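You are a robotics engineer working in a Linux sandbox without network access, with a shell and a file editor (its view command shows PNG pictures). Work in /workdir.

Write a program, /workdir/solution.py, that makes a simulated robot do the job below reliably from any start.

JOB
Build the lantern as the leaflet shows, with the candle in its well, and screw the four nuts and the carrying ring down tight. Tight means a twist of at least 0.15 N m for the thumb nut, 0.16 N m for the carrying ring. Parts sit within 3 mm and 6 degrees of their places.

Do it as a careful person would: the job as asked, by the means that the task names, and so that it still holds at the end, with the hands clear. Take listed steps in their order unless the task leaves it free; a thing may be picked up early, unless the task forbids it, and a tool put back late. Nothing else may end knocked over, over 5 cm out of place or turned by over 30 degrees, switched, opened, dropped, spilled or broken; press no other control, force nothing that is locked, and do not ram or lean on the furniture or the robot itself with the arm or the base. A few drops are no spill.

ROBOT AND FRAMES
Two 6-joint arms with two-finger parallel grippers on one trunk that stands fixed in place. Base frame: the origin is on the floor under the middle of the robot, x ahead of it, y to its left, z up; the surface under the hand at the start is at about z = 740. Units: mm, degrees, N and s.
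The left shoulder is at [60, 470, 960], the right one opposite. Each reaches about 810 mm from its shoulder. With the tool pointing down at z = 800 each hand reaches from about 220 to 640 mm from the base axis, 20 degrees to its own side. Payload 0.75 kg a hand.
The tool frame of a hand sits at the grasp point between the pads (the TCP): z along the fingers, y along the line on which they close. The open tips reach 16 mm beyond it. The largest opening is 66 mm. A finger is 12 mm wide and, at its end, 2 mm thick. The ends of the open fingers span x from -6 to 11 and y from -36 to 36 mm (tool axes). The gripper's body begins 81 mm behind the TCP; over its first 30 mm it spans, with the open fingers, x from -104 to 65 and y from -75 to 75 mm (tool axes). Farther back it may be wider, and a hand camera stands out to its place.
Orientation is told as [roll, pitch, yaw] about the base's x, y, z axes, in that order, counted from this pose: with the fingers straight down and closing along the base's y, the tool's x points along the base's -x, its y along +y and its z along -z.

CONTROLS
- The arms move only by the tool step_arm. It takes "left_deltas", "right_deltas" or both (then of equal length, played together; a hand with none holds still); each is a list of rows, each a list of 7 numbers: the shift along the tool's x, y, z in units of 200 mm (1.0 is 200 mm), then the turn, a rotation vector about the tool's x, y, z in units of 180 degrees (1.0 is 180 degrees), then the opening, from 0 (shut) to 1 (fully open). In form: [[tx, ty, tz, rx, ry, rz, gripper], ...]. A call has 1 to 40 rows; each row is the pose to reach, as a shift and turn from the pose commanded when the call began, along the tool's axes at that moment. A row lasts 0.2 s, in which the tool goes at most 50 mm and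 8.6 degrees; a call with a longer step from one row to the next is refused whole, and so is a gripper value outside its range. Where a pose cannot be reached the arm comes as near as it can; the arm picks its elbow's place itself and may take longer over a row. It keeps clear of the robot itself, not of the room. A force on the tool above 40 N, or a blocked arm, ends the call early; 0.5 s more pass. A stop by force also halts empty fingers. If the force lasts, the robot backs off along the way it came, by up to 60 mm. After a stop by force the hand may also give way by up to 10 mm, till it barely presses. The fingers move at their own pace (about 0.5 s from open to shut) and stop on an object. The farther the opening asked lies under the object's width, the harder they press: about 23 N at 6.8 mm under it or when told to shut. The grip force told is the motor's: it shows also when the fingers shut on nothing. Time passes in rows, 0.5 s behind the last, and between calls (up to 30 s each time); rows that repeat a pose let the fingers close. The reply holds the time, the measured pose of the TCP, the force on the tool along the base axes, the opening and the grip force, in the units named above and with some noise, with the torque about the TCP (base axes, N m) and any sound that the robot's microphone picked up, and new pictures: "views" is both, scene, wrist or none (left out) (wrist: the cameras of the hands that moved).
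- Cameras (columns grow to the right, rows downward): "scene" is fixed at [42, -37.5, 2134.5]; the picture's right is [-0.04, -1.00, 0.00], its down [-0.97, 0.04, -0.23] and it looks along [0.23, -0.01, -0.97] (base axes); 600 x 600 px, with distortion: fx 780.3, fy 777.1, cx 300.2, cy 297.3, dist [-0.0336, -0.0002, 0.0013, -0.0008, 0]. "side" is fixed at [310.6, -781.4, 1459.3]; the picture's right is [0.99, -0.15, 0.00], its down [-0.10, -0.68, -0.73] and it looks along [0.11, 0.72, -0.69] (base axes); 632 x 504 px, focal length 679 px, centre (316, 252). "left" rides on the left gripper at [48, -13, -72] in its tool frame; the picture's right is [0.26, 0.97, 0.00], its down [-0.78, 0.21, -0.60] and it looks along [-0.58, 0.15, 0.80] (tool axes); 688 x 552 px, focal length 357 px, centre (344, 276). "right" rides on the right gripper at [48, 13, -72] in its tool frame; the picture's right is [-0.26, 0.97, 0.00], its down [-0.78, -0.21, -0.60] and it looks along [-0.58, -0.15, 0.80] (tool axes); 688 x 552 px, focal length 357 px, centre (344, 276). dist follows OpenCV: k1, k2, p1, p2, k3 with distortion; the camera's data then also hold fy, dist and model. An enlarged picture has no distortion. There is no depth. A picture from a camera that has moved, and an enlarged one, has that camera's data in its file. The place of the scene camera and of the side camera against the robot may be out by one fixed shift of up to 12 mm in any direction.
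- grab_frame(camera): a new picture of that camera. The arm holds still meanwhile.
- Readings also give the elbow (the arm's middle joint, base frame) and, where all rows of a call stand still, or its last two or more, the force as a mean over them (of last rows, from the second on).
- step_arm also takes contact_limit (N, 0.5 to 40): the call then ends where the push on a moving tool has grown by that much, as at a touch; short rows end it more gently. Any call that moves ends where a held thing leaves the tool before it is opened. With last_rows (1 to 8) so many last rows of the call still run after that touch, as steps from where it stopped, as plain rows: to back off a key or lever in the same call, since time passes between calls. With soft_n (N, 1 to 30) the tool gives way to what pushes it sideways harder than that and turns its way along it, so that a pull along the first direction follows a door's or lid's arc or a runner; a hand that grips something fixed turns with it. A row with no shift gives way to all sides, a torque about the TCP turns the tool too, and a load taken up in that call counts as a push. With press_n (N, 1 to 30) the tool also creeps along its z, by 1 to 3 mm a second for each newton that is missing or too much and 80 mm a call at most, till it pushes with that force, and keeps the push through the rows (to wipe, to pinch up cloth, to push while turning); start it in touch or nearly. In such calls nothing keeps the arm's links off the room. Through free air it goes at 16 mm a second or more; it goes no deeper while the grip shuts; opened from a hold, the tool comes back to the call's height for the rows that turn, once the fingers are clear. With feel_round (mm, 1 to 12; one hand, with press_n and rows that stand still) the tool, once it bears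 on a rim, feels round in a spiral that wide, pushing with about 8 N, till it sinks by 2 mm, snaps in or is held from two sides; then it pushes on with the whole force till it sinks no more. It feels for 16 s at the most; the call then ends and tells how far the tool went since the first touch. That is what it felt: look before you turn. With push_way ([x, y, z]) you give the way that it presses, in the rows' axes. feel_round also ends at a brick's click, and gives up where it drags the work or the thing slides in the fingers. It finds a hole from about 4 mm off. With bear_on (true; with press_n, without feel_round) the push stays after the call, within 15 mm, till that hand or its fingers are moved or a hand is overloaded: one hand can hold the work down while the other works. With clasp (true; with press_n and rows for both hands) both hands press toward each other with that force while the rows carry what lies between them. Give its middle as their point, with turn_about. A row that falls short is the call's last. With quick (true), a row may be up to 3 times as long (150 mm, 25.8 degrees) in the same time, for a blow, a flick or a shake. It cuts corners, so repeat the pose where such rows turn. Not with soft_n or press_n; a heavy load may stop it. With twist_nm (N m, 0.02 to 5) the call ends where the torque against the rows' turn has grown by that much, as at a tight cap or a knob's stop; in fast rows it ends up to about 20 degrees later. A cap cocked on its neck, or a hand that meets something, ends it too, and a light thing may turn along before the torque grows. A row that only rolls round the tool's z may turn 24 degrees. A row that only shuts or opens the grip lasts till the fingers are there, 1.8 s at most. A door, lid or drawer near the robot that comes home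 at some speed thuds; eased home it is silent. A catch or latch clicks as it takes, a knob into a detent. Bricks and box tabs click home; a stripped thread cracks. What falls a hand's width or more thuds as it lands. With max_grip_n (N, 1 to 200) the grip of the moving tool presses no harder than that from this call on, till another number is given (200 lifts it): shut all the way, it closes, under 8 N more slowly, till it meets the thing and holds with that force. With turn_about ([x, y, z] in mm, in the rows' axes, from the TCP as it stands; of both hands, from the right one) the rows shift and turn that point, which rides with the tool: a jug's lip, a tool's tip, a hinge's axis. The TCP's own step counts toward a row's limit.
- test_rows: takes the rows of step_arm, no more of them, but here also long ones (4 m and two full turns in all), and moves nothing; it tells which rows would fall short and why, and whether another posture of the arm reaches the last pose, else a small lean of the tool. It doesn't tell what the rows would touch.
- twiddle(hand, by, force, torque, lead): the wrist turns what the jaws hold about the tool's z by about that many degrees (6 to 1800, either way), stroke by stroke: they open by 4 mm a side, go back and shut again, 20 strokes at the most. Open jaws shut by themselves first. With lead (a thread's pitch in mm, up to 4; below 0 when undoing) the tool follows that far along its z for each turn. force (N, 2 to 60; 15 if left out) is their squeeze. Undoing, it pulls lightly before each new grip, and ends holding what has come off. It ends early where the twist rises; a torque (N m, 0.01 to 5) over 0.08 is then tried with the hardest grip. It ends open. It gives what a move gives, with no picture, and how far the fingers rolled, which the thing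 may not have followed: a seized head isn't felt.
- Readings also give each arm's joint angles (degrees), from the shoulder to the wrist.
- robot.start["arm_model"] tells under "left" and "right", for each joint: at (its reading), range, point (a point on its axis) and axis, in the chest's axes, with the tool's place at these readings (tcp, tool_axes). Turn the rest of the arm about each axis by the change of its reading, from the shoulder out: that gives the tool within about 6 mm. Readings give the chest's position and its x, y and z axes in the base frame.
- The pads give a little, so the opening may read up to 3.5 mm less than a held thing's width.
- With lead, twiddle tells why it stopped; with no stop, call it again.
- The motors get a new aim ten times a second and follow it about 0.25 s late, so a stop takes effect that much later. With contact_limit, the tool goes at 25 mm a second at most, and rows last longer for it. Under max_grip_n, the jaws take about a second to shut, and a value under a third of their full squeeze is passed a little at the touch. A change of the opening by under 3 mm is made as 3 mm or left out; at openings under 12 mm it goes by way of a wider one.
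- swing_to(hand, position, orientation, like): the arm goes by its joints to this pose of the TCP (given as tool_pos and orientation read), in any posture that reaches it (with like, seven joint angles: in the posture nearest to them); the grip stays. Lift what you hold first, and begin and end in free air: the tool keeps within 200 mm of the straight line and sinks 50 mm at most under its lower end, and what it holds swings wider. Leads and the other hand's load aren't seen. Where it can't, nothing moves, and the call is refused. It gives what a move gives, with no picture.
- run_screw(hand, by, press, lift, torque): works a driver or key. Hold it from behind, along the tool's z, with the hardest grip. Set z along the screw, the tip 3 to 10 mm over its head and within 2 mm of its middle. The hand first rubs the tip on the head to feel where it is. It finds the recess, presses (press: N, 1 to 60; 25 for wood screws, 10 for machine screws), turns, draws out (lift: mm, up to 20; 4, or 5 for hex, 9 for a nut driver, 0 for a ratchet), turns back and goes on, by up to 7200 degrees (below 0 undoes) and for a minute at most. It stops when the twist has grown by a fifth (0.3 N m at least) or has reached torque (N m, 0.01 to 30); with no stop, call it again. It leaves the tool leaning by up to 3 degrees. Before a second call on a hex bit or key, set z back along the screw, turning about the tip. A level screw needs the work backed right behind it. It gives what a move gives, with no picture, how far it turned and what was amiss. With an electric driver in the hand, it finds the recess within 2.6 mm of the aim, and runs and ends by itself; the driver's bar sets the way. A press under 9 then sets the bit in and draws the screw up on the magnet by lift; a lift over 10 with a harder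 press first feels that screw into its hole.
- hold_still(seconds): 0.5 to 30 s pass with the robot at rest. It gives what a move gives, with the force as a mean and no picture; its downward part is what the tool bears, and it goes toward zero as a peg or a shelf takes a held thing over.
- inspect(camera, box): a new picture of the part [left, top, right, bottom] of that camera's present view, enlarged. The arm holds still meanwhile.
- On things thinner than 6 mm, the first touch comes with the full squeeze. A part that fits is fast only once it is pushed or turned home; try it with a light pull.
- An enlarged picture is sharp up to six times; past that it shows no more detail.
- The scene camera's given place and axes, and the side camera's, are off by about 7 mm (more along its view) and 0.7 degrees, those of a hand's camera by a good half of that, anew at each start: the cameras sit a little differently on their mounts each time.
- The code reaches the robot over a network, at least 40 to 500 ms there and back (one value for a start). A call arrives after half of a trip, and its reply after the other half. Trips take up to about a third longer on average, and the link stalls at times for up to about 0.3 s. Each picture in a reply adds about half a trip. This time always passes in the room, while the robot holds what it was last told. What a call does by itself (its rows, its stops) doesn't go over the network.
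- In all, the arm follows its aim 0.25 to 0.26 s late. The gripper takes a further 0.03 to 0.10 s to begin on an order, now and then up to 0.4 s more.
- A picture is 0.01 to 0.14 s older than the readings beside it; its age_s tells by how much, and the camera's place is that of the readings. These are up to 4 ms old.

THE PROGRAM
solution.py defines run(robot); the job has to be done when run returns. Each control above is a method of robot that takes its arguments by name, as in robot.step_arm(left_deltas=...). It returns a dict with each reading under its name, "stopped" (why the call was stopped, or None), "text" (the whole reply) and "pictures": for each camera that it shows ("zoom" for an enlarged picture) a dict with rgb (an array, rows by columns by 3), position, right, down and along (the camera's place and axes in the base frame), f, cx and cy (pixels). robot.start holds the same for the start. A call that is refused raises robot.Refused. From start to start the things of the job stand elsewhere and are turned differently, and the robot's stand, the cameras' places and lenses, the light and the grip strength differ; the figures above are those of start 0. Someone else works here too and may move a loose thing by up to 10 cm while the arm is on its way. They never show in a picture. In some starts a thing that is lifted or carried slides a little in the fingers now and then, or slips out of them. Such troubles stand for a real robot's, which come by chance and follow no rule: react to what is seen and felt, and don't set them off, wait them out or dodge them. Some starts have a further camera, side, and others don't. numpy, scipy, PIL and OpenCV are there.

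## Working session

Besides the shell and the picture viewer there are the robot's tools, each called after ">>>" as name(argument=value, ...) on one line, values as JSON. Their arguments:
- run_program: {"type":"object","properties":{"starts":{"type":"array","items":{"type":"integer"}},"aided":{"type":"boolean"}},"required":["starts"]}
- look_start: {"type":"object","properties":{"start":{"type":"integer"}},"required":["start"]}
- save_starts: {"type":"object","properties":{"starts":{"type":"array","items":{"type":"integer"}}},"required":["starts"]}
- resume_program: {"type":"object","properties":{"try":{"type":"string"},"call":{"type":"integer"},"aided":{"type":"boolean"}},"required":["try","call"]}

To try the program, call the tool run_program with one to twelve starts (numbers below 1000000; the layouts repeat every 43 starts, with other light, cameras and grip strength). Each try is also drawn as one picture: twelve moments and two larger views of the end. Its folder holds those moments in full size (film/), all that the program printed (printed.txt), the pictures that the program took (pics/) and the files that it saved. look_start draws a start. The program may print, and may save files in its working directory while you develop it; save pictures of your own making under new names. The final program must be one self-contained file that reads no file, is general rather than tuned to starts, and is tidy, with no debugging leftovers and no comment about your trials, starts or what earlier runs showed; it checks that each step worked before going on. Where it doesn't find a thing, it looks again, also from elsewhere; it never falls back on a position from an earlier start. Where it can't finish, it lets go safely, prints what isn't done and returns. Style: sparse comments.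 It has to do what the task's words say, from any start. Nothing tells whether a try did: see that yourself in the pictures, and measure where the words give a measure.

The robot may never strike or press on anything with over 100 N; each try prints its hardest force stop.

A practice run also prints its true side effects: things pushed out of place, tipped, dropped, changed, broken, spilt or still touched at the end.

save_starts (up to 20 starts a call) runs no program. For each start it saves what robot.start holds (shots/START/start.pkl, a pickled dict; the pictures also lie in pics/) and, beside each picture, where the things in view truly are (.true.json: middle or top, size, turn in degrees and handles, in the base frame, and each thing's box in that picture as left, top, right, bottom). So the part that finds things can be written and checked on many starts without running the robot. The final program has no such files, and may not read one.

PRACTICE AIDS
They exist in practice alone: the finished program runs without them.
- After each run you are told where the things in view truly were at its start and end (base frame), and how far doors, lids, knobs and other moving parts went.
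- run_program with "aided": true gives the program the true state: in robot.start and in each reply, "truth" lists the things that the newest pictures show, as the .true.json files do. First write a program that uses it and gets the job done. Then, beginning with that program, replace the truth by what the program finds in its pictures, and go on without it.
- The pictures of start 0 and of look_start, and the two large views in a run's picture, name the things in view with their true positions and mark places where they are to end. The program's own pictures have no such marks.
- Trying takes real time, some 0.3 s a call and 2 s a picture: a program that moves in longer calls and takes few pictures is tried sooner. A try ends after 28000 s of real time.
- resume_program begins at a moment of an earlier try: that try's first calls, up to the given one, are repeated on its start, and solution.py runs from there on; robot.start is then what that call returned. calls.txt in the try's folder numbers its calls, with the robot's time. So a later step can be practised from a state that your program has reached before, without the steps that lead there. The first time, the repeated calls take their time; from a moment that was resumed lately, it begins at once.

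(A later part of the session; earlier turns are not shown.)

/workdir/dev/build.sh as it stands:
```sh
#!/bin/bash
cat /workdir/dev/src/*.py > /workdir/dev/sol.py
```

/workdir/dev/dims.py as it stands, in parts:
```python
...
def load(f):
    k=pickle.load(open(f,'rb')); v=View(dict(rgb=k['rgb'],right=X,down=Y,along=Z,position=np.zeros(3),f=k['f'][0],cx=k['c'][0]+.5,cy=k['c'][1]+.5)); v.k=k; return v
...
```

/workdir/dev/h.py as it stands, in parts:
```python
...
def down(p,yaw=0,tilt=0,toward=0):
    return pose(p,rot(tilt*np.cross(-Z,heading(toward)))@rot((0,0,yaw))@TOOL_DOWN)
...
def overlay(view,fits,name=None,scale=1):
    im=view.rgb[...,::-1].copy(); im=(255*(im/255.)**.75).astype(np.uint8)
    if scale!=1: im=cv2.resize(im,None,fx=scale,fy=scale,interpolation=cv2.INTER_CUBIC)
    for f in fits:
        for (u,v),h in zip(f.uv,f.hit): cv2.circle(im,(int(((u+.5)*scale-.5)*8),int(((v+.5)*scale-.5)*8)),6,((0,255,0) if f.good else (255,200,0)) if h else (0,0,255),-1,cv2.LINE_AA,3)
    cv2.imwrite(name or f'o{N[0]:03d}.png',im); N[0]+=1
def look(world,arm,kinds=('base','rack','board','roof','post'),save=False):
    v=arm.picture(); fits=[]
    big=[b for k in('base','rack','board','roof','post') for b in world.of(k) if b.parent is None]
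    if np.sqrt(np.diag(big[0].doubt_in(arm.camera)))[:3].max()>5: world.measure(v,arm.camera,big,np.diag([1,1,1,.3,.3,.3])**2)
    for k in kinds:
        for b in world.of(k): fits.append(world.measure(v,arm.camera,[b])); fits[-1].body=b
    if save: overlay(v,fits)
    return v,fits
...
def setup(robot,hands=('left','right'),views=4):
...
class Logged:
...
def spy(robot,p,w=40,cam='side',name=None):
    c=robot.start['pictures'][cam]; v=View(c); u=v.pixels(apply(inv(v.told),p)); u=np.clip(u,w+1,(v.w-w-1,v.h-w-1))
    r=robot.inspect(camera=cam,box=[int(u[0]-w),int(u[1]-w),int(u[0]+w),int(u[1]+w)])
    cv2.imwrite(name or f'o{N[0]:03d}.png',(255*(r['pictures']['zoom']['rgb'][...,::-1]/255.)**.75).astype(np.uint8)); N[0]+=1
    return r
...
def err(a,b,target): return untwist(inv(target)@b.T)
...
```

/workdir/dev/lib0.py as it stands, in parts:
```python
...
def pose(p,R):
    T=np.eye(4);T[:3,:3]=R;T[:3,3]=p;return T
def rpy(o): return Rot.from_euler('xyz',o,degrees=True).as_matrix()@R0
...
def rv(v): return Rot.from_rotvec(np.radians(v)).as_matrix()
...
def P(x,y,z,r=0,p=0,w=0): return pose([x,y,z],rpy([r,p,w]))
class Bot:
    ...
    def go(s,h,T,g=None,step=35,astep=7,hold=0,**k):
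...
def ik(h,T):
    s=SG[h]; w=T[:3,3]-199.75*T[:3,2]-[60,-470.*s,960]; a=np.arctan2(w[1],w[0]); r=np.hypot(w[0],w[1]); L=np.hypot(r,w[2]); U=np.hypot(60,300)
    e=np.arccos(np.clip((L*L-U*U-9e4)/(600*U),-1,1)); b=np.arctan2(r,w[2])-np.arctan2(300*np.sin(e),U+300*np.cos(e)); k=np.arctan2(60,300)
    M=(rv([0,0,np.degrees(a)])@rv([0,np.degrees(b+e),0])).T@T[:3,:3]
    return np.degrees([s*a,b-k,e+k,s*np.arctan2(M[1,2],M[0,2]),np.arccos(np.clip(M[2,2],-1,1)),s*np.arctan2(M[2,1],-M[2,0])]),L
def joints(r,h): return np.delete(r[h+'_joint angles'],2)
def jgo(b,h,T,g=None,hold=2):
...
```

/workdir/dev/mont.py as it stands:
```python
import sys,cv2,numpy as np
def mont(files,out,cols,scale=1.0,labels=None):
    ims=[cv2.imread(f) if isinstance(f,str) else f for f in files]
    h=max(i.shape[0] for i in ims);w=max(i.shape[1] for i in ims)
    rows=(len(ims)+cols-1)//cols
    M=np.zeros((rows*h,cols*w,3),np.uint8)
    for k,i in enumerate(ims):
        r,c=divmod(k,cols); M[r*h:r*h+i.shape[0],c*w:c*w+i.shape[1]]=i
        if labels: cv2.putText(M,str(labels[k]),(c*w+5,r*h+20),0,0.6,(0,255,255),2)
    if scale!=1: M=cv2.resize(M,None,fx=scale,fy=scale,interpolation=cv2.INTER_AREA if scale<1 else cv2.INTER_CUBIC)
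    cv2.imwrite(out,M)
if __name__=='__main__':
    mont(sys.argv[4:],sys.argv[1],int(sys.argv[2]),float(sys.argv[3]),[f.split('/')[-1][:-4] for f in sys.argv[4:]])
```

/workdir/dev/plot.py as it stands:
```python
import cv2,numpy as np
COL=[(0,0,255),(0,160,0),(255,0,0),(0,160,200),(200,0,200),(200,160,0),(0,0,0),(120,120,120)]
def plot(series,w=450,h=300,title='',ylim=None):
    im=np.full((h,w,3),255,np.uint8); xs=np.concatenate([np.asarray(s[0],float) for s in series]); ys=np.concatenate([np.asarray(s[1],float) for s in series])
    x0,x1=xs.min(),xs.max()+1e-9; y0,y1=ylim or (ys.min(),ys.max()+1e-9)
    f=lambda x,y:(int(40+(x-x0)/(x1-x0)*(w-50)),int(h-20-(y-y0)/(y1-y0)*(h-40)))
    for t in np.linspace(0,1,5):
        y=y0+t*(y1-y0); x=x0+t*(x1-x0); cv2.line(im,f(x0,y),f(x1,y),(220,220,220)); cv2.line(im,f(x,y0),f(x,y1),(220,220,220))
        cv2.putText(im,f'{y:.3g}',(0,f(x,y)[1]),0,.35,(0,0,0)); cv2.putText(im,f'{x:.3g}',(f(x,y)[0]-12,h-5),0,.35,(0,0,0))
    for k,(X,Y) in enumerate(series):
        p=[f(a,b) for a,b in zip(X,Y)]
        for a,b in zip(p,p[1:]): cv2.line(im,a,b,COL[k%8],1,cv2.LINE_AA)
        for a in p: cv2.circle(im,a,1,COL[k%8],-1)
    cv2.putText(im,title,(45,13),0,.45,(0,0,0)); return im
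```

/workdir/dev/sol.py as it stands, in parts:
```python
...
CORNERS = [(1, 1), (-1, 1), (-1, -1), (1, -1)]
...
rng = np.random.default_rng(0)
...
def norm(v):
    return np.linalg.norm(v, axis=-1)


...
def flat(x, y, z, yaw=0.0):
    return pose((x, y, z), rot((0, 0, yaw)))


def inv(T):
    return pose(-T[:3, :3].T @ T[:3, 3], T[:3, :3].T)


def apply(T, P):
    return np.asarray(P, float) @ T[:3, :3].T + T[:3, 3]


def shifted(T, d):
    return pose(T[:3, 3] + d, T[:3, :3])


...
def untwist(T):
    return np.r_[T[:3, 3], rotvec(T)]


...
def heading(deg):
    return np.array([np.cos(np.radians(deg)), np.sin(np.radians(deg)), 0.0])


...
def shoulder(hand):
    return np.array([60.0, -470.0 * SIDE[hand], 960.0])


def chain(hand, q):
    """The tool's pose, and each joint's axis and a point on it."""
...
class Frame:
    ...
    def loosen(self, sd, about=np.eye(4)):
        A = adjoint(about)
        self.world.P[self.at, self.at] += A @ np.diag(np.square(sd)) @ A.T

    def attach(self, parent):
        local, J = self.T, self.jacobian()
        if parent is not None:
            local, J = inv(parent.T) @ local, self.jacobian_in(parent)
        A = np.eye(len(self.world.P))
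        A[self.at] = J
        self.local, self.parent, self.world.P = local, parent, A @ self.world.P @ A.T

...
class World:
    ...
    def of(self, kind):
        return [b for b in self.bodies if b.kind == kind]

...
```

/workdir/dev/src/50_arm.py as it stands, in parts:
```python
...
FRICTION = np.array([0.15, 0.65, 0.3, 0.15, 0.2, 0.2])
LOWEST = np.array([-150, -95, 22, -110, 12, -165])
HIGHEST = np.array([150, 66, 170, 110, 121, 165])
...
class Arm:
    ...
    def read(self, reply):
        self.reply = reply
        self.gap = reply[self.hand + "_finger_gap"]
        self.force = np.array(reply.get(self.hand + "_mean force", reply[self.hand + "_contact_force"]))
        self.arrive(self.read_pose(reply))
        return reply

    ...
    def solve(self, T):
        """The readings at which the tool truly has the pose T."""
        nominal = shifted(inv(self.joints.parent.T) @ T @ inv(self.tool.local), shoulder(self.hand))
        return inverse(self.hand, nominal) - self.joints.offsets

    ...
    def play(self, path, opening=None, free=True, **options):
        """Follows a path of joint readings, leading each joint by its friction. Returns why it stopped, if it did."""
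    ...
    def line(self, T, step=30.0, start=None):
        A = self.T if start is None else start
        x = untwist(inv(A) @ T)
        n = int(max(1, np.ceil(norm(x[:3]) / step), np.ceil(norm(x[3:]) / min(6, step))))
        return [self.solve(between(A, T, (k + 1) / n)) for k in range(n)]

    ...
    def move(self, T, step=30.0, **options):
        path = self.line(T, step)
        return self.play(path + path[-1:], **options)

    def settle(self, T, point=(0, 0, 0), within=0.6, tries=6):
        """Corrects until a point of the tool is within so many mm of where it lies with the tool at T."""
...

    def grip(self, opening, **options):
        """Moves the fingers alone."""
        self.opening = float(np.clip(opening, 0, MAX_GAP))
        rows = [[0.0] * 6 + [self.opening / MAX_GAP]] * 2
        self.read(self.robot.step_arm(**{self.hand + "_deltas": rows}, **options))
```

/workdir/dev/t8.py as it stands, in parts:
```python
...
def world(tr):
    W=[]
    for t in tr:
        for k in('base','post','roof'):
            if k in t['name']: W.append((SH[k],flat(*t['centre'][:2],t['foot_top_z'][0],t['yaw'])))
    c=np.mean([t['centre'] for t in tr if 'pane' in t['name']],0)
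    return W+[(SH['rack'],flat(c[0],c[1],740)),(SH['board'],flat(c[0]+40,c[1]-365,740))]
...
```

```bash
cd /workdir; cat > solution.py <<'E'
import sys; sys.path.insert(0,'/workdir/dev')
from lib0 import *
def run(robot):
    b=Bot(robot); out=[]; h='right'
    jgo(b,h,P(340,-170,1000,0,0,45),0); jgo(b,h,P(340,-170,775,0,0,45),0)
    def t(d,w=(0,0,0)):
        T=pose(np.array([340,-170,760.])+d,rv(w)@rpy([0,0,45])); r=b.go(h,T,hold=3); out.append((ik(h,T)[0],ik(h,b.meas[h])[0],r['right_mean force'],r['right_moment']))
        print(d,w,(b.meas[h][:3,3]-T[:3,3]+d).round(1),r['right_mean force'],r['right_moment'],file=f)
    f=open('log.txt','w')
    for z in (5,0,-3,-6,-9,-12,-16,-20,-24,-28): t(np.array([0,0,z]))
    for u in (np.array([.707,.707,0]),np.array([-.707,.707,0])):
        for k in (3,6,9,12,6,0,-6,-12,-6,0): t(u*k+[0,0,-28])
    for z in (-24,-20,-16,-12,-9,-6,-3,0,3,6,9): t(np.array([0,0,z]))
    pickle.dump(out,open('h.pkl','wb')); b.go(h,P(340,-170,850,0,0,45))
E
```

```text
(no output)
```

>>> run_program(starts=[0], aided=true)

```text
start 0: the program ran to its end; ended at 59 s after 44 calls; force stops 23, the hardest at 57 N; side effects: none; picture: runs/017_start0/film.png
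truly, at the start (base frame, mm): lantern base middle [433.0, -37.0, 819.0], turned 172.0 degrees; grooved corner post middle [460.0, -180.0, 810.0], turned -90.0 degrees; lantern pane middle [380.0, 150.0, 803.0], turned -90.0 degrees; grooved corner post middle [530.0, -180.0, 810.0], turned 0.0 degrees; lantern pane middle [430.0, 150.0, 803.0], turned -90.0 degrees; grooved corner post middle [460.0, -250.0, 810.0], turned 0.0 degrees; lantern pane middle [480.0, 150.0, 803.0], turned -90.0 degrees; grooved corner post middle [530.0, -250.0, 810.0], turned 90.0 degrees; lantern pane middle [530.0, 150.0, 803.0], turned -90.0 degrees; flameless pillar candle middle [271.0, 254.0, 778.0], turned -132.0 degrees; lantern roof middle [497.0, -363.0, 774.0], turned 167.0 degrees; copper cowl middle [418.0, 289.0, 748.0], turned 6.0 degrees; thumb nut middle [316.0, -59.0, 746.0], turned 127.0 degrees; thumb nut middle [268.0, -346.0, 746.0], turned -88.0 degrees; thumb nut middle [237.0, 107.0, 746.0], turned 133.0 degrees; thumb nut middle [270.0, -98.0, 746.0], turned 33.0 degrees
truly, at the end (base frame, mm): lantern base middle [433.0, -37.0, 819.0], turned 172.0 degrees; grooved corner post middle [460.0, -180.0, 810.0], turned -90.0 degrees; lantern pane middle [380.0, 150.0, 803.0], turned -90.0 degrees; grooved corner post middle [530.0, -180.0, 810.0], turned 0.0 degrees; lantern pane middle [430.0, 150.0, 803.0], turned -90.0 degrees; grooved corner post middle [460.0, -250.0, 810.0], turned 0.0 degrees; lantern pane middle [480.0, 150.0, 803.0], turned -90.0 degrees; grooved corner post middle [530.0, -250.0, 810.0], turned 90.0 degrees; lantern pane middle [530.0, 150.0, 803.0], turned -90.0 degrees; flameless pillar candle middle [271.0, 254.0, 778.0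], turned -132.0 degrees; lantern roof middle [497.0, -363.0, 774.0], turned 167.0 degrees; copper cowl middle [418.0, 289.0, 748.0], turned 6.0 degrees; thumb nut middle [316.0, -59.0, 746.0], turned 127.0 degrees; thumb nut middle [268.0, -346.0, 746.0], turned -88.0 degrees; thumb nut middle [237.0, 107.0, 746.0], turned 133.0 degrees; thumb nut middle [270.0, -98.0, 746.0], turned 33.0 degrees
```

```bash
cd /workdir; cat runs/017_start0/log.txt | cut -c1-140; cat > dev/t14.py <<'E'
from h import *
from plot import plot
from mont import mont
o=pickle.load(open(f'runs/017_start0/h.pkl','rb')); h='right'
tau=[];lag=[]
for c,q,F,M in o:
    T,ax,pt=chain(h,q); tau.append(np.cross(ax,T[:3,3]-pt)@F/1000+ax@M); lag.append(c-q)
tau=np.array(tau);lag=np.array(lag)
print([round(np.polyfit(np.radians(lag[:,j]),tau[:,j],1)[0]) for j in range(6)])
mont([plot([(lag[:,j],tau[:,j])],title=str(j)) for j in range(6)],'view/a.png',3)
E
python3 dev/t14.py
```

```text
[0 0 5] (0, 0, 0) [ 2.7  2.8 10.7] [0.42, 0.59, 0.94] [-0.08, 0.01, 0.03]
[0 0 0] (0, 0, 0) [2.5 2.1 4.7] [-0.17, -0.19, 1.07] [-0.09, 0.03, 0.03]
[ 0  0 -3] (0, 0, 0) [2.5 2.2 1.9] [-0.17, -0.18, 1.3] [-0.07, 0.05, 0.05]
[ 0  0 -6] (0, 0, 0) [ 2.3  2.3 -1.3] [-0.27, -0.21, 1.42] [-0.08, 0.01, 0.0]
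[ 0  0 -9] (0, 0, 0) [ 2.4  2.  -4.1] [-0.4, -0.14, 1.12] [-0.06, 0.04, 0.03]
[  0   0 -12] (0, 0, 0) [ 2.5  2.1 -4.8] [-1.29, -2.65, 9.5] [-0.21, 0.17, 0.03]
[  0   0 -16] (0, 0, 0) [ 2.6  2.  -4.9] [-4.84, -6.4, 20.64] [-0.29, 0.27, 0.05]
[  0   0 -20] (0, 0, 0) [ 2.8  2.  -4.9] [-8.34, -10.24, 30.13] [-0.39, 0.39, 0.0]
[  0   0 -24] (0, 0, 0) [ 2.7  2.3 -4.7] [-11.03, -13.57, 35.26] [0.02, 0.01, 0.02]
[  0   0 -28] (0, 0, 0) [ 3.4  2.4 -4.8] [-9.75, -10.63, 34.52] [-0.05, -0.04, 0.01]
[  2.12   2.12 -28.  ] (0, 0, 0) [ 3.4  2.5 -4.8] [-12.86, -14.28, 35.14] [-0.06, 0.04, 0.0]
[  4.24   4.24 -28.  ] (0, 0, 0) [ 3.6  2.5 -4.9] [-14.83, -15.3, 36.0] [-0.05, 0.02, 0.02]
[  6.36   6.36 -28.  ] (0, 0, 0) [ 3.7  2.6 -5. ] [-14.8, -16.82, 37.24] [-0.05, 0.08, -0.02]
[  8.48   8.48 -28.  ] (0, 0, 0) [ 3.8  2.7 -5. ] [-16.17, -18.18, 34.54] [-0.06, 0.06, 0.01]
[  4.24   4.24 -28.  ] (0, 0, 0) [ 3.8  2.7 -5. ] [-14.38, -16.23, 34.79] [-0.04, 0.0, -0.01]
[  0.   0. -28.] (0, 0, 0) [ 3.   2.  -4.8] [-11.31, -12.26, 37.36] [0.08, -0.03, -0.03]
[ -4.24  -4.24 -28.  ] (0, 0, 0) [ 3.5  2.4 -4.6] [-6.9, -8.0, 35.43] [0.09, -0.04, -0.03]
[ -8.48  -8.48 -28.  ] (0, 0, 0) [ 3.6  2.2 -4.5] [-4.07, -5.09, 34.22] [0.03, -0.09, 0.03]
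[ -4.24  -4.24 -28.  ] (0, 0, 0) [ 3.7  2.2 -4.6] [-7.13, -8.26, 34.67] [-0.04, -0.04, 0.04]
[  0.   0. -28.] (0, 0, 0) [ 3.9  2.3 -4.7] [-10.37, -12.33, 33.02] [-0.11, 0.11, 0.02]
[ -2.12   2.12 -28.  ] (0, 0, 0) [ 3.9  2.4 -4.7] [-9.9, -11.28, 32.8] [-0.07, 0.04, 0.0]
[ -4.24   4.24 -28.  ] (0, 0, 0) [ 4.2  2.4 -4.8] [-9.26, -12.49, 33.5] [-0.12, 0.21, -0.05]
[ -6.36   6.36 -28.  ] (0, 0, 0) [ 4.2  2.3 -4.7] [-6.75, -12.79, 32.36] [-0.06, 0.01, 0.01]
[ -8.48   8.48 -28.  ] (0, 0, 0) [ 4.2  2.4 -4.7] [-8.72, -14.47, 32.97] [-0.06, -0.01, 0.04]
[ -4.24   4.24 -28.  ] (0, 0, 0) [ 4.2  2.3 -4.7] [-9.3, -12.1, 32.16] [0.0, 0.04, 0.01]
[  0.   0. -28.] (0, 0, 0) [ 4.3  2.3 -4.8] [-10.06, -10.75, 33.2] [-0.05, -0.01, 0.02]
[  4.24  -4.24 -28.  ] (0, 0, 0) [ 4.3  2.2 -4.8] [-10.7, -9.08, 33.81] [-0.07, 0.03, 0.02]
[  8.48  -8.48 -28.  ] (0, 0, 0) [ 4.3  2.2 -4.8] [-12.02, -9.28, 33.3] [-0.04, 0.01, 0.01]
[  4.24  -4.24 -28.  ] (0, 0, 0) [ 4.3  2.2 -4.8] [-10.91, -9.81, 32.57] [-0.06, 0.02, 0.02]
[  0.   0. -28.] (0, 0, 0) [ 4.3  2.2 -4.8] [-8.97, -11.47, 34.21] [-0.06, -0.01, 0.0]
[  0   0 -24] (0, 0, 0) [ 4.3  2.3 -4.8] [-9.33, -10.38, 32.98] [-0.02, 0.01, 0.02]
[  0   0 -20] (0, 0, 0) [ 4.6  2.3 -4.9] [-6.78, -7.74, 26.31] [-0.36, 0.28, -0.06]
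[  0   0 -16] (0, 0, 0) [ 4.5  2.3 -4.8] [-5.68, -5.76, 23.33] [-0.22, 0.16, -0.03]
[  0   0 -12] (0, 0, 0) [ 4.3  2.3 -4.8] [-2.19, -2.02, 13.84] [-0.07, 0.05, -0.03]
[ 0  0 -9] (0, 0, 0) [ 4.2  2.3 -4.8] [0.85, 0.18, 6.8] [0.01, 0.0, -0.04]
[ 0  0 -6] (0, 0, 0) [ 2.8  1.5 -4.9] [1.48, 1.2, 1.36] [0.03, -0.04, 0.0]
[ 0  0 -3] (0, 0, 0) [ 1.7  0.3 -4.7] [0.78, 0.97, -0.71] [0.07, -0.09, -0.02]
[0 0 0] (0, 0, 0) [ 0.4 -1.1 -4.6] [0.87, 1.03, -1.67] [0.09, -0.09, -0.01]
[0 0 3] (0, 0, 0) [-0.2 -1.7 -3.8] [1.46, 1.6, -2.21] [0.08, -0.07, -0.03]
[0 0 6] (0, 0, 0) [-0.6 -1.3 -0.9] [1.78, 1.81, -2.25] [0.09, -0.04, 0.0]
[0 0 9] (0, 0, 0) [-0.6 -1.3  2.5] [1.49, 1.51, -2.53] [0.09, -0.09, -0.05]
[-50, -165, -101, -9, -74, -1]
```

View /workdir/view/a.png

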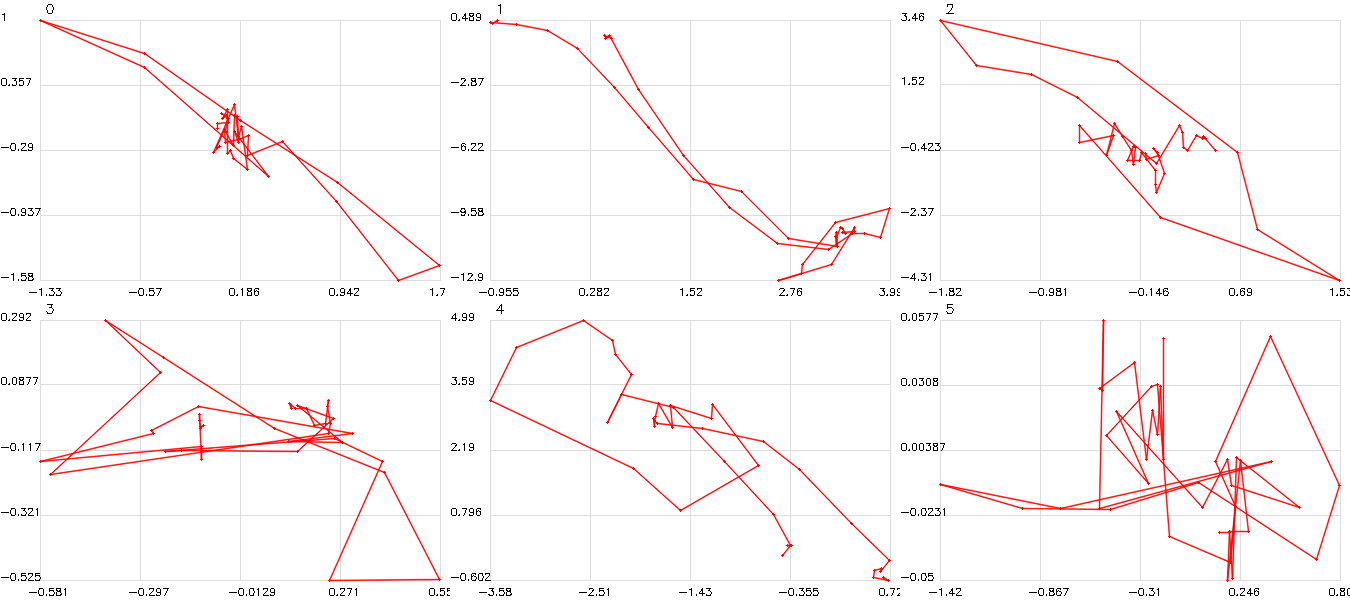

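```bash
cd /workdir
python3 - <<'E'
s=open('dev/src/50_arm.py').read()
s=s.replace("LOWEST =","STIFFNESS = np.array([43, 265, 227, 78, 37, 10.4])\nLOWEST =")
s=s.replace('''    def grip(self''','''    def sway(self, T, point, press, reach, turn=0.0, rows=24, lead_in=()):
        """Bears down from T with a force that grows from press[0] to press[1],
        while a point of the tool sways by reach in all directions and turns by turn."""
        q = self.solve(T)
        _, axes, pivots = chain(self.hand, q + self.joints.offsets)
        J = np.cross(axes, apply(T, point) - pivots) / 1000
        give = np.degrees(J / STIFFNESS[:, None])
        soft = give[:, :2] * np.array([1, 0, 0, 1, 1, 1])[:, None]
        soft = soft @ np.linalg.inv(1000 * np.radians(J[:, :2].T @ soft))
        about = pose(apply(T, point))
        spin = self.solve(about @ flat(0, 0, 0, 1) @ inv(about) @ T) - q
        path, phase = list(lead_in), rng.uniform(0, 360)
        for k in range(1, rows + 1):
            force, size = (np.interp(k, (1, rows), x) for x in (press, reach))
            side = size * np.sin(k * np.pi / 3) * heading(phase + 11 * k)[:2]
            path.append(q - force * give[:, 2] + soft @ side + turn * np.sin(k * np.pi / 4) * spin)
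        return self.play(path + path[-1:], free=False)

    def grip(self''')
open('dev/src/50_arm.py','w').write(s)
E
bash dev/build.sh
cat > solution.py <<'E'
import sys; sys.path.insert(0,'/workdir/dev')
from h import *
def run(robot):
    robot=Logged(robot); world,A=setup(robot,('right',)); a=A['right']; L=robot.note
    base=world.of('base')[0]
    post=min(world.of('post'),key=lambda b:norm(b.p-shoulder('right')))
    k=min(range(4),key=lambda k:norm(apply(base.T,(*(50*np.array(CORNERS[k])),0))-shoulder('right')))
    seat=flat(*(50*np.array(CORNERS[k])),19,180+90*k)
    best=None
    for yaw in (0,90,180,270):
        G=down((0,0,104),yaw); c=max(abs(a.solve(post.T@G)[5]),abs(a.solve(base.T@seat@G)[5]))
        if best is None or c<best[0]: best=c,G
    G=best[1]; a.opening=44
    go(a,shifted(post.T@G,45*Z),1000); v,f=look(world,a)
    a.move(post.T@G); a.settle(post.T@G,within=1.2)
    a.grip(0); post.attach(a.tool); post.loosen((2,2,.5,1.5,1.5,3)); before=post.local
    a.move(shifted(a.T,40*Z)); v,f=look(world,a)
    target=lambda h:base.T@seat@pose(Z*(138+h))@inv(post.local)
    go(a,target(12),1020)
    def see():
        post.loosen((.7,.7,.7,.5,.5,.5),pose((0,0,104))); base.loosen((1,1,0,0,0,1)); v,f=look(world,a,('base','board','post'))
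        if not all(x.good for x in f if x.body in(base,post)): L('BAD',[(x.body.kind,x.share) for x in f]); overlay(v,f)
    for i in range(12):
        see(); foot=post.local[:3,3]; mode=i%3
        a.settle(target(3),foot,1.2,3); e0=err(a,post,base.T@seat)
        if mode==0: a.sway(target(0),foot,(0,4),(2,5),rows=18,lead_in=a.line(target(0),1.5))
        if mode==1: a.sway(target(0),foot,(1,4),(3,8),rows=18,lead_in=a.line(target(0),1.5))
        if mode==2: a.sway(target(0),foot,(1,4),(0,0),rows=6,lead_in=a.line(target(0),1.5))
        e=err(a,post,base.T@seat); L('TRIAL',mode,'before',e0[:2],'after',e[:2],'depth',round(138-e[2],1),'slip',untwist(inv(before)@post.local))
        a.move(target(10),step=6)
    see(); a.settle(target(3),foot,1.2,3)
    for i in range(4):
        a.sway(target(0),foot,(1,4),(3,6),rows=18)
        if err(a,post,base.T@seat)[2]<135.5: break
    a.move(target(-125),step=10,contact_limit=10,free=False)
    for i in range(9):
        see(); mode=i%3; foot=post.local[:3,3]
        if mode==0: a.sway(target(-133),foot,(0,5),(2,5),2,rows=18,lead_in=a.line(target(-133),2))
        if mode==1: a.sway(target(-133),foot,(1,5),(4,10),2,rows=18,lead_in=a.line(target(-133),2))
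        if mode==2: a.sway(target(-133),foot,(0,4),(4,10),0,rows=18,lead_in=a.line(target(-133),2))
        e=err(a,post,base.T@seat); L('SOCKET',mode,e,base.p,'slip',untwist(inv(before)@post.local))
        a.move(target(-125),step=6)
E
```

```text
(no output)
```

>>> run_program(starts=[0], aided=true)

```text
start 0: the program ran to its end; ended at 213 s after 112 calls; force stops 0; side effects: ln post3 is still touched; picture: runs/018_start0/film.png
truly, at the start (base frame, mm): lantern base middle [433.0, -37.0, 819.0], turned 172.0 degrees; grooved corner post middle [460.0, -180.0, 810.0], turned -90.0 degrees; lantern pane middle [380.0, 150.0, 803.0], turned -90.0 degrees; grooved corner post middle [530.0, -180.0, 810.0], turned 0.0 degrees; lantern pane middle [430.0, 150.0, 803.0], turned -90.0 degrees; grooved corner post middle [460.0, -250.0, 810.0], turned 0.0 degrees; lantern pane middle [480.0, 150.0, 803.0], turned -90.0 degrees; grooved corner post middle [530.0, -250.0, 810.0], turned 90.0 degrees; lantern pane middle [530.0, 150.0, 803.0], turned -90.0 degrees; flameless pillar candle middle [271.0, 254.0, 778.0], turned -132.0 degrees; lantern roof middle [497.0, -363.0, 774.0], turned 167.0 degrees; copper cowl middle [418.0, 289.0, 748.0], turned 6.0 degrees; thumb nut middle [316.0, -59.0, 746.0], turned 127.0 degrees; thumb nut middle [268.0, -346.0, 746.0], turned -88.0 degrees; thumb nut middle [237.0, 107.0, 746.0], turned 133.0 degrees; thumb nut middle [270.0, -98.0, 746.0], turned 33.0 degrees
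truly, at the end (base frame, mm): lantern base middle [427.0, -29.0, 819.0], turned 177.0 degrees; grooved corner post middle [460.0, -180.0, 810.0], turned -90.0 degrees; lantern pane middle [380.0, 150.0, 803.0], turned -90.0 degrees; grooved corner post middle [530.0, -180.0, 810.0], turned 0.0 degrees; lantern pane middle [430.0, 150.0, 803.0], turned -90.0 degrees; grooved corner post middle [374.0, -76.0, 831.0], turned -4.0 degrees; lantern pane middle [480.0, 150.0, 803.0], turned -90.0 degrees; grooved corner post middle [530.0, -250.0, 810.0], turned 90.0 degrees; lantern pane middle [530.0, 150.0, 803.0], turned -90.0 degrees; flameless pillar candle middle [271.0, 254.0, 778.0], turned -132.0 degrees; lantern roof middle [497.0, -363.0, 774.0], turned 167.0 degrees; copper cowl middle [418.0, 289.0, 748.0], turned 6.0 degrees; thumb nut middle [316.0, -59.0, 746.0], turned 127.0 degrees; thumb nut middle [268.0, -346.0, 746.0], turned -88.0 degrees; thumb nut middle [237.0, 107.0, 746.0], turned 133.0 degrees; thumb nut middle [270.0, -98.0, 746.0], turned 33.0 degrees
right [('base', 0.88), ('rack', 0.81), ('board', 1.0), ('roof', 0.91), ('post', 0.95), ('post', 0.94), ('post', 0.56)] [4.12 3.99 3.3  0.4  0.39 0.4 ]
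right [('base', 0.9), ('rack', 0.89)] [0.79 1.88 2.58 0.22 0.16 0.37]
right [('base', 0.84), ('board', 0.91), ('roof', 0.95), ('post', 0.94), ('post', 0.91), ('post', 0.9), ('post', 0.77)] [0.43 0.43 1.13 0.09 0.13 0.37]
right [('base', 0.89), ('rack', 0.81), ('board', 0.97), ('roof', 0.94), ('post', 0.94), ('post', 0.74)] [1.43 0.93 0.97 0.08 0.11 0.38]
right [-0.61 -0.25 -0.08  1.79  0.37 -1.94] [ 2.13  3.75 -2.79 -0.29 -0.02 -0.14]
```

```bash
cd /workdir; grep -A0 "TRIAL\|SOCKET\|BAD\|stopped" runs/018_start0/log.txt | cut -c1-200 | grep -v '^--'; tail -2 runs/018_start0/log.txt | cut -c1-100
```

```text
TRIAL 0 before [-0.07  0.4 ] after [ 0.42 -1.64] depth 0.3 slip [ 0.17 -1.01 -0.07  0.38 -0.69  0.33]
TRIAL 1 before [-0.14  0.2 ] after [-1.02 -2.46] depth 5.1 slip [-0.76 -3.35  0.03 -1.09 -0.12  1.  ]
TRIAL 2 before [ 0.49 -0.4 ] after [-0.08 -0.99] depth 5.2 slip [-0.5  -2.76  0.03 -0.77 -0.26  1.23]
TRIAL 0 before [-0.26  0.22] after [-0.59 -2.87] depth 5.5 slip [-0.68 -3.29  0.09 -1.08 -0.14  1.23]
TRIAL 1 before [-0.32 -0.46] after [-0.87 -2.58] depth 7.7 slip [-0.1  -1.79  0.22 -0.12 -0.54  1.19]
TRIAL 2 before [ 0.51 -1.17] after [-0.35  2.4 ] depth 0.2 slip [-0.13 -1.22  0.25  0.23 -0.56  1.17]
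TRIAL 0 before [0.71 0.11] after [-1.46 -2.67] depth 3.7 slip [-0.39 -1.62  0.41  0.04 -0.4   1.16]
TRIAL 1 before [ 0.84 -1.08] after [0.63 0.02] depth 5.6 slip [-0.02  0.22  0.28  1.09 -0.61  1.13]
TRIAL 2 before [0.7  0.31] after [-1.02 -1.66] depth 4.3 slip [-0.9  -0.41  0.4   0.74 -0.05  1.21]
TRIAL 0 before [0.05 0.39] after [-1.16 -3.98] depth 4.4 slip [-0.94 -0.29  0.36  0.8  -0.03  1.35]
TRIAL 1 before [-1.05 -0.28] after [ 0.28 -3.49] depth 6.8 slip [-0.74  1.8   0.52  2.12 -0.19  1.22]
TRIAL 2 before [0.22 0.15] after [-0.69 -1.01] depth 7.3 slip [-1.05  4.11  0.47  3.5   0.02  1.17]
SOCKET 0 [-2.37 -3.85 -0.43 -0.88  0.46  1.55] [432.54 -37.31 739.98] slip [-1.57  3.28  0.76  3.07  0.27  1.46]
SOCKET 1 [-1.91 -4.08  1.23 -0.79  0.53  1.82] [431.07 -37.47 739.99] slip [-1.2   3.52  0.7   3.22  0.05  1.34]
SOCKET 2 [ 0.26 -0.32  4.44 -0.09 -0.05  0.01] [428.96 -36.65 739.99] slip [-0.88  4.16  0.7   3.56 -0.15  1.38]
SOCKET 0 [-0.42 -0.98  4.66 -0.01 -0.02  1.92] [428.33 -34.61 740.  ] slip [-1.38  3.87  0.95  3.56  0.14  1.36]
SOCKET 1 [-0.01 -1.03  4.63 -0.06 -0.05  1.9 ] [428.54 -33.72 740.  ] slip [-1.78  3.59  0.84  3.33  0.43  1.17]
SOCKET 2 [-1.55 -1.84  6.84 -0.23  0.21  0.18] [427.37 -32.13 740.  ] slip [-1.8   3.69  0.79  3.38  0.45  1.22]
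SOCKET 0 [ 1.38  0.41  4.71  0.28 -0.23  2.14] [426.22 -31.92 740.  ] slip [-1.57  3.96  0.96  3.63  0.27  1.29]
SOCKET 1 [ 1.28  0.01  4.62  0.32 -0.12  1.55] [427.65 -30.27 740.  ] slip [-1.57  3.4   0.82  3.27  0.28  1.35]
SOCKET 2 [-0.94 -0.81  5.49  0.17  0.13  0.16] [427.32 -29.45 740.01] slip [-1.67  2.77  0.86  2.93  0.35  1.19]
SOCKET 2 [-0.94 -0.81  5.49  0.17  0.13  0.16] [427.32 -29.45 740.01] slip [-1.67  2.77  0.86  2.93 
#112 [235] R  3r [-2.6, -4.3, -19.2, 1.1, -1.2, 0.4, 0.0] -> t213.4 [375.0, -72.5, 870.6] [-2.0, 4.1
```

```bash
cd /workdir
python3 - <<'E'
s=open('dev/src/50_arm.py').read()
s=s.replace("        about = pose(apply(T, point))\n","        sink = -give[:, 2] + 0.5 * soft @ (1000 * np.radians(J[:, :2].T @ give[:, 2]))\n        about = pose(apply(T, point))\n")
s=s.replace("q - force * give[:, 2] + soft","q + force * sink + soft")
open('dev/src/50_arm.py','w').write(s)
E
bash dev/build.sh
cat > solution.py <<'E'
import sys; sys.path.insert(0,'/workdir/dev')
from h import *
def run(robot):
    robot=Logged(robot); world,A=setup(robot,('right',)); a=A['right']; L=robot.note
    base=world.of('base')[0]
    post=min(world.of('post'),key=lambda b:norm(b.p-shoulder('right')))
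    k=min(range(4),key=lambda k:norm(apply(base.T,(*(50*np.array(CORNERS[k])),0))-shoulder('right')))
    seat=flat(*(50*np.array(CORNERS[k])),19,180+90*k)
    best=None
    for yaw in (0,90,180,270):
        G=down((0,0,75),yaw); c=max(abs(a.solve(post.T@G)[5]),abs(a.solve(base.T@seat@G)[5]))
        if best is None or c<best[0]: best=c,G
    G=best[1]; a.opening=40
    go(a,shifted(post.T@G,70*Z),1000); v,f=look(world,a)
    a.move(post.T@G,step=20); a.settle(post.T@G,within=1.2)
    a.grip(0); post.attach(a.tool); post.loosen((2,2,.5,1.5,1.5,3)); before=post.local
    a.move(shifted(a.T,40*Z)); v,f=look(world,a,save=True)
    target=lambda h:base.T@seat@pose(Z*(138+h))@inv(post.local)
    go(a,target(12),1000)
    def see(save=False):
        post.loosen((.7,.7,.7,1,1,.5),pose((0,0,62))); base.loosen((1,1,0,0,0,1)); v,f=look(world,a,('base','board','post'),save)
        if not all(x.good for x in f if x.body in(base,post)): L('BAD',[(x.body.kind,x.share) for x in f]); overlay(v,f)
    see(True); foot=post.local[:3,3]
    for i in range(4):
        a.settle(target(3),foot,1.2,3)
        a.sway(target(0),foot,(1,4),(2,5),rows=12,lead_in=a.line(target(0),1.5)); L('ROD',err(a,post,base.T@seat))
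        if err(a,post,base.T@seat)[2]<135.5: break
    a.move(target(-126),step=12,contact_limit=10,free=False); see(True)
    for i in range(20):
        mode=i%5; foot=post.local[:3,3]; T=target(-133); lead=a.line(T,2)
        if mode==0: a.sway(T,foot,(3,3),(0,0),0,rows=3,lead_in=lead)
        if mode==1: a.sway(T,foot,(0,3),(3,6),0,rows=18,lead_in=lead)
        if mode==2: a.sway(T,foot,(0,3),(3,6),1.5,rows=18,lead_in=lead)
        if mode==3: a.sway(T,foot,(2,5),(8,14),1,rows=18,lead_in=lead)
        if mode==4:
            a.play(lead+lead[-1:],free=False); a.grip(25); a.sway(a.T,(0,0,0),(0,0),(5,5),0,rows=12); a.move(T); a.grip(0); post.loosen((1,1,3,1,1,1))
        see(); e=err(a,post,base.T@seat); L('SOCKET',mode,e,base.p,'slip',untwist(inv(before)@post.local))
        if i<5: spy(robot,post.p,20)
        a.move(target(-126),step=6)
E
```

```text
(no output)
```

>>> run_program(starts=[0], aided=true)

```text
start 0: the program ran to its end; ended at 191 s after 106 calls; force stops 0; side effects: ln post3 is still touched; picture: runs/019_start0/film.png
truly, at the start (base frame, mm): lantern base middle [433.0, -37.0, 819.0], turned 172.0 degrees; grooved corner post middle [460.0, -180.0, 810.0], turned -90.0 degrees; lantern pane middle [380.0, 150.0, 803.0], turned -90.0 degrees; grooved corner post middle [530.0, -180.0, 810.0], turned 0.0 degrees; lantern pane middle [430.0, 150.0, 803.0], turned -90.0 degrees; grooved corner post middle [460.0, -250.0, 810.0], turned 0.0 degrees; lantern pane middle [480.0, 150.0, 803.0], turned -90.0 degrees; grooved corner post middle [530.0, -250.0, 810.0], turned 90.0 degrees; lantern pane middle [530.0, 150.0, 803.0], turned -90.0 degrees; flameless pillar candle middle [271.0, 254.0, 778.0], turned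 -132.0 degrees; lantern roof middle [497.0, -363.0, 774.0], turned 167.0 degrees; copper cowl middle [418.0, 289.0, 748.0], turned 6.0 degrees; thumb nut middle [316.0, -59.0, 746.0], turned 127.0 degrees; thumb nut middle [268.0, -346.0, 746.0], turned -88.0 degrees; thumb nut middle [237.0, 107.0, 746.0], turned 133.0 degrees; thumb nut middle [270.0, -98.0, 746.0], turned 33.0 degrees
truly, at the end (base frame, mm): lantern base middle [433.0, -9.0, 819.0], turned 173.0 degrees; grooved corner post middle [460.0, -180.0, 810.0], turned -90.0 degrees; lantern pane middle [380.0, 150.0, 803.0], turned -90.0 degrees; grooved corner post middle [530.0, -180.0, 810.0], turned 0.0 degrees; lantern pane middle [430.0, 150.0, 803.0], turned -90.0 degrees; grooved corner post middle [378.0, -53.0, 830.0], turned -6.0 degrees; lantern pane middle [480.0, 150.0, 803.0], turned -90.0 degrees; grooved corner post middle [530.0, -250.0, 810.0], turned 90.0 degrees; lantern pane middle [530.0, 150.0, 803.0], turned -90.0 degrees; flameless pillar candle middle [271.0, 254.0, 778.0], turned -132.0 degrees; lantern roof middle [497.0, -363.0, 774.0], turned 167.0 degrees; copper cowl middle [418.0, 289.0, 748.0], turned 6.0 degrees; thumb nut middle [316.0, -59.0, 746.0], turned 127.0 degrees; thumb nut middle [268.0, -346.0, 746.0], turned -88.0 degrees; thumb nut middle [237.0, 107.0, 746.0], turned 133.0 degrees; thumb nut middle [270.0, -98.0, 746.0], turned 33.0 degrees
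right [('base', 0.91), ('rack', 0.84), ('board', 1.0), ('roof', 0.92), ('post', 0.94), ('post', 0.95), ('post', 0.56)] [4.11 3.99 3.29 0.4  0.39 0.4 ]
right [('base', 0.92), ('rack', 0.89)] [0.8  1.87 2.58 0.22 0.17 0.37]
right [('base', 0.84), ('board', 0.93), ('roof', 0.96), ('post', 0.94), ('post', 0.82), ('post', 0.88), ('post', 0.78)] [0.43 0.42 1.13 0.09 0.13 0.37]
right [('base', 0.9), ('rack', 0.81), ('board', 0.97), ('roof', 0.94), ('post', 0.93), ('post', 0.79)] [1.44 0.95 0.98 0.08 0.11 0.38]
right [-0.58 -0.2  -0.1   1.82  0.33 -1.95] [ 2.04  3.84 -3.02 -0.28 -0.03 -0.11]
```

```bash
cd /workdir; d=$(ls -d runs/* | tail -1); grep "^ROD\|^SOCKET\|BAD\|stopped" $d/log.txt | cut -c1-200; tail -1 $d/log.txt | cut -c1-100; python3 dev/mont.py view/a.png 4 0.55 $(ls $d/o0*.png | head -8)
```

```text
ROD [ -1.01  -2.55 131.01  -0.78   0.51   0.11]
SOCKET 0 [ 0.59  0.7   4.9  -0.08 -0.04  0.3 ] [433.17 -36.98 739.95] slip [-0.15 -1.1   0.1   0.68 -0.49  0.82]
SOCKET 1 [ 0.57 -0.68  4.94 -0.25  0.02  1.05] [433.48 -35.53 739.95] slip [-0.35 -1.36  0.15  0.5  -0.34  1.18]
SOCKET 2 [ 0.12 -0.49  5.86 -0.34 -0.03  2.09] [434.47 -32.1  739.96] slip [-0.79 -2.32  0.16 -0.3   0.09  1.25]
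SOCKET 3 [-0.6   2.73  4.99 -0.09  0.02 -1.05] [434.26 -29.74 739.96] slip [-1.33 -4.01  1.15 -1.    0.63  0.81]
SOCKET 4 [-0.6  -0.78  4.98 -0.15  0.06  0.45] [436.14 -26.74 739.95] slip [-1.63 -4.67 -3.4  -1.3   0.99  1.57]
SOCKET 0 [ 0.49  0.63  6.36 -0.1  -0.46 -0.33] [436.19 -26.34 739.96] slip [-1.79 -5.06 -3.27 -1.54  1.01  1.27]
SOCKET 1 [ 0.49  0.59  5.18  0.02 -0.37 -0.4 ] [437.09 -25.47 739.95] slip [-1.69 -5.01 -3.29 -1.64  0.92  0.94]
SOCKET 2 [ 0.48  0.64  6.02 -0.06 -0.18  1.99] [436.61 -25.09 739.96] slip [-1.64 -5.09 -3.16 -1.75  0.82  0.93]
SOCKET 3 [ 0.04 -0.15  2.2  -0.73  0.08 -0.06] [435.01 -25.08 739.96] slip [-1.51 -4.94 -3.09 -1.88  0.72  1.07]
SOCKET 4 [ 0.47  0.46  0.17 -0.32 -0.16 -0.55] [435.33 -24.32 739.96] slip [ -1.92  -8.73 -12.28  -2.74   0.99   0.36]
SOCKET 0 [ 0.62  0.42  5.26 -0.21 -0.26  0.16] [435.52 -23.74 739.96] slip [ -1.66  -9.66 -12.39  -3.28   0.79   0.42]
SOCKET 1 [-0.13 -0.37  3.45 -0.08 -0.25  0.57] [436.26 -21.87 739.96] slip [ -1.42  -9.99 -12.35  -3.47   0.62   0.64]
SOCKET 2 [-0.07  0.1   4.76  0.1  -0.32  1.65] [437.46 -19.42 739.96] slip [ -1.46 -10.44 -12.25  -3.76   0.64   0.62]
SOCKET 3 [-0.18 -0.52  2.58 -0.41 -0.12  1.51] [434.76 -17.35 739.96] slip [ -1.32 -11.49 -11.76  -4.1    0.48   0.6 ]
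SOCKET 4 [ 0.59 -0.3   6.97 -0.58 -0.23  0.4 ] [434.47 -16.71 739.96] slip [ -1.41 -14.82 -13.43  -5.02   0.58   0.23]
SOCKET 0 [ 0.07 -0.16  4.86 -0.37 -0.07 -0.21] [434.51 -16.2  739.96] slip [ -1.41 -15.34 -13.34  -5.41   0.62   0.33]
SOCKET 1 [-0.17  0.15  4.82 -0.26 -0.32  0.63] [435.03 -14.95 739.96] slip [ -1.09 -15.75 -13.29  -5.68   0.42   0.69]
SOCKET 2 [ 0.46  0.32  6.41 -0.12 -0.3   2.27] [435.69 -12.27 739.96] slip [ -1.15 -16.24 -13.2   -6.06   0.52   0.86]
SOCKET 3 [ 0.2   0.18  2.86 -0.42 -0.07 -0.11] [432.49 -11.24 739.96] slip [ -0.95 -16.11 -13.16  -5.92   0.37   1.24]
SOCKET 4 [-0.05 -0.4  -0.2  -0.28 -0.3  -1.25] [433.19  -9.82 739.96] slip [ -1.48 -19.67 -22.3   -6.53   0.41  -0.63]
#106 [238] R  4r [-8.2, -5.7, -29.1, 0.6, -2.2, -1.0, 0.0] -> t190.6 [379.4, -43.3, 865.1] [-1.9, -5
```

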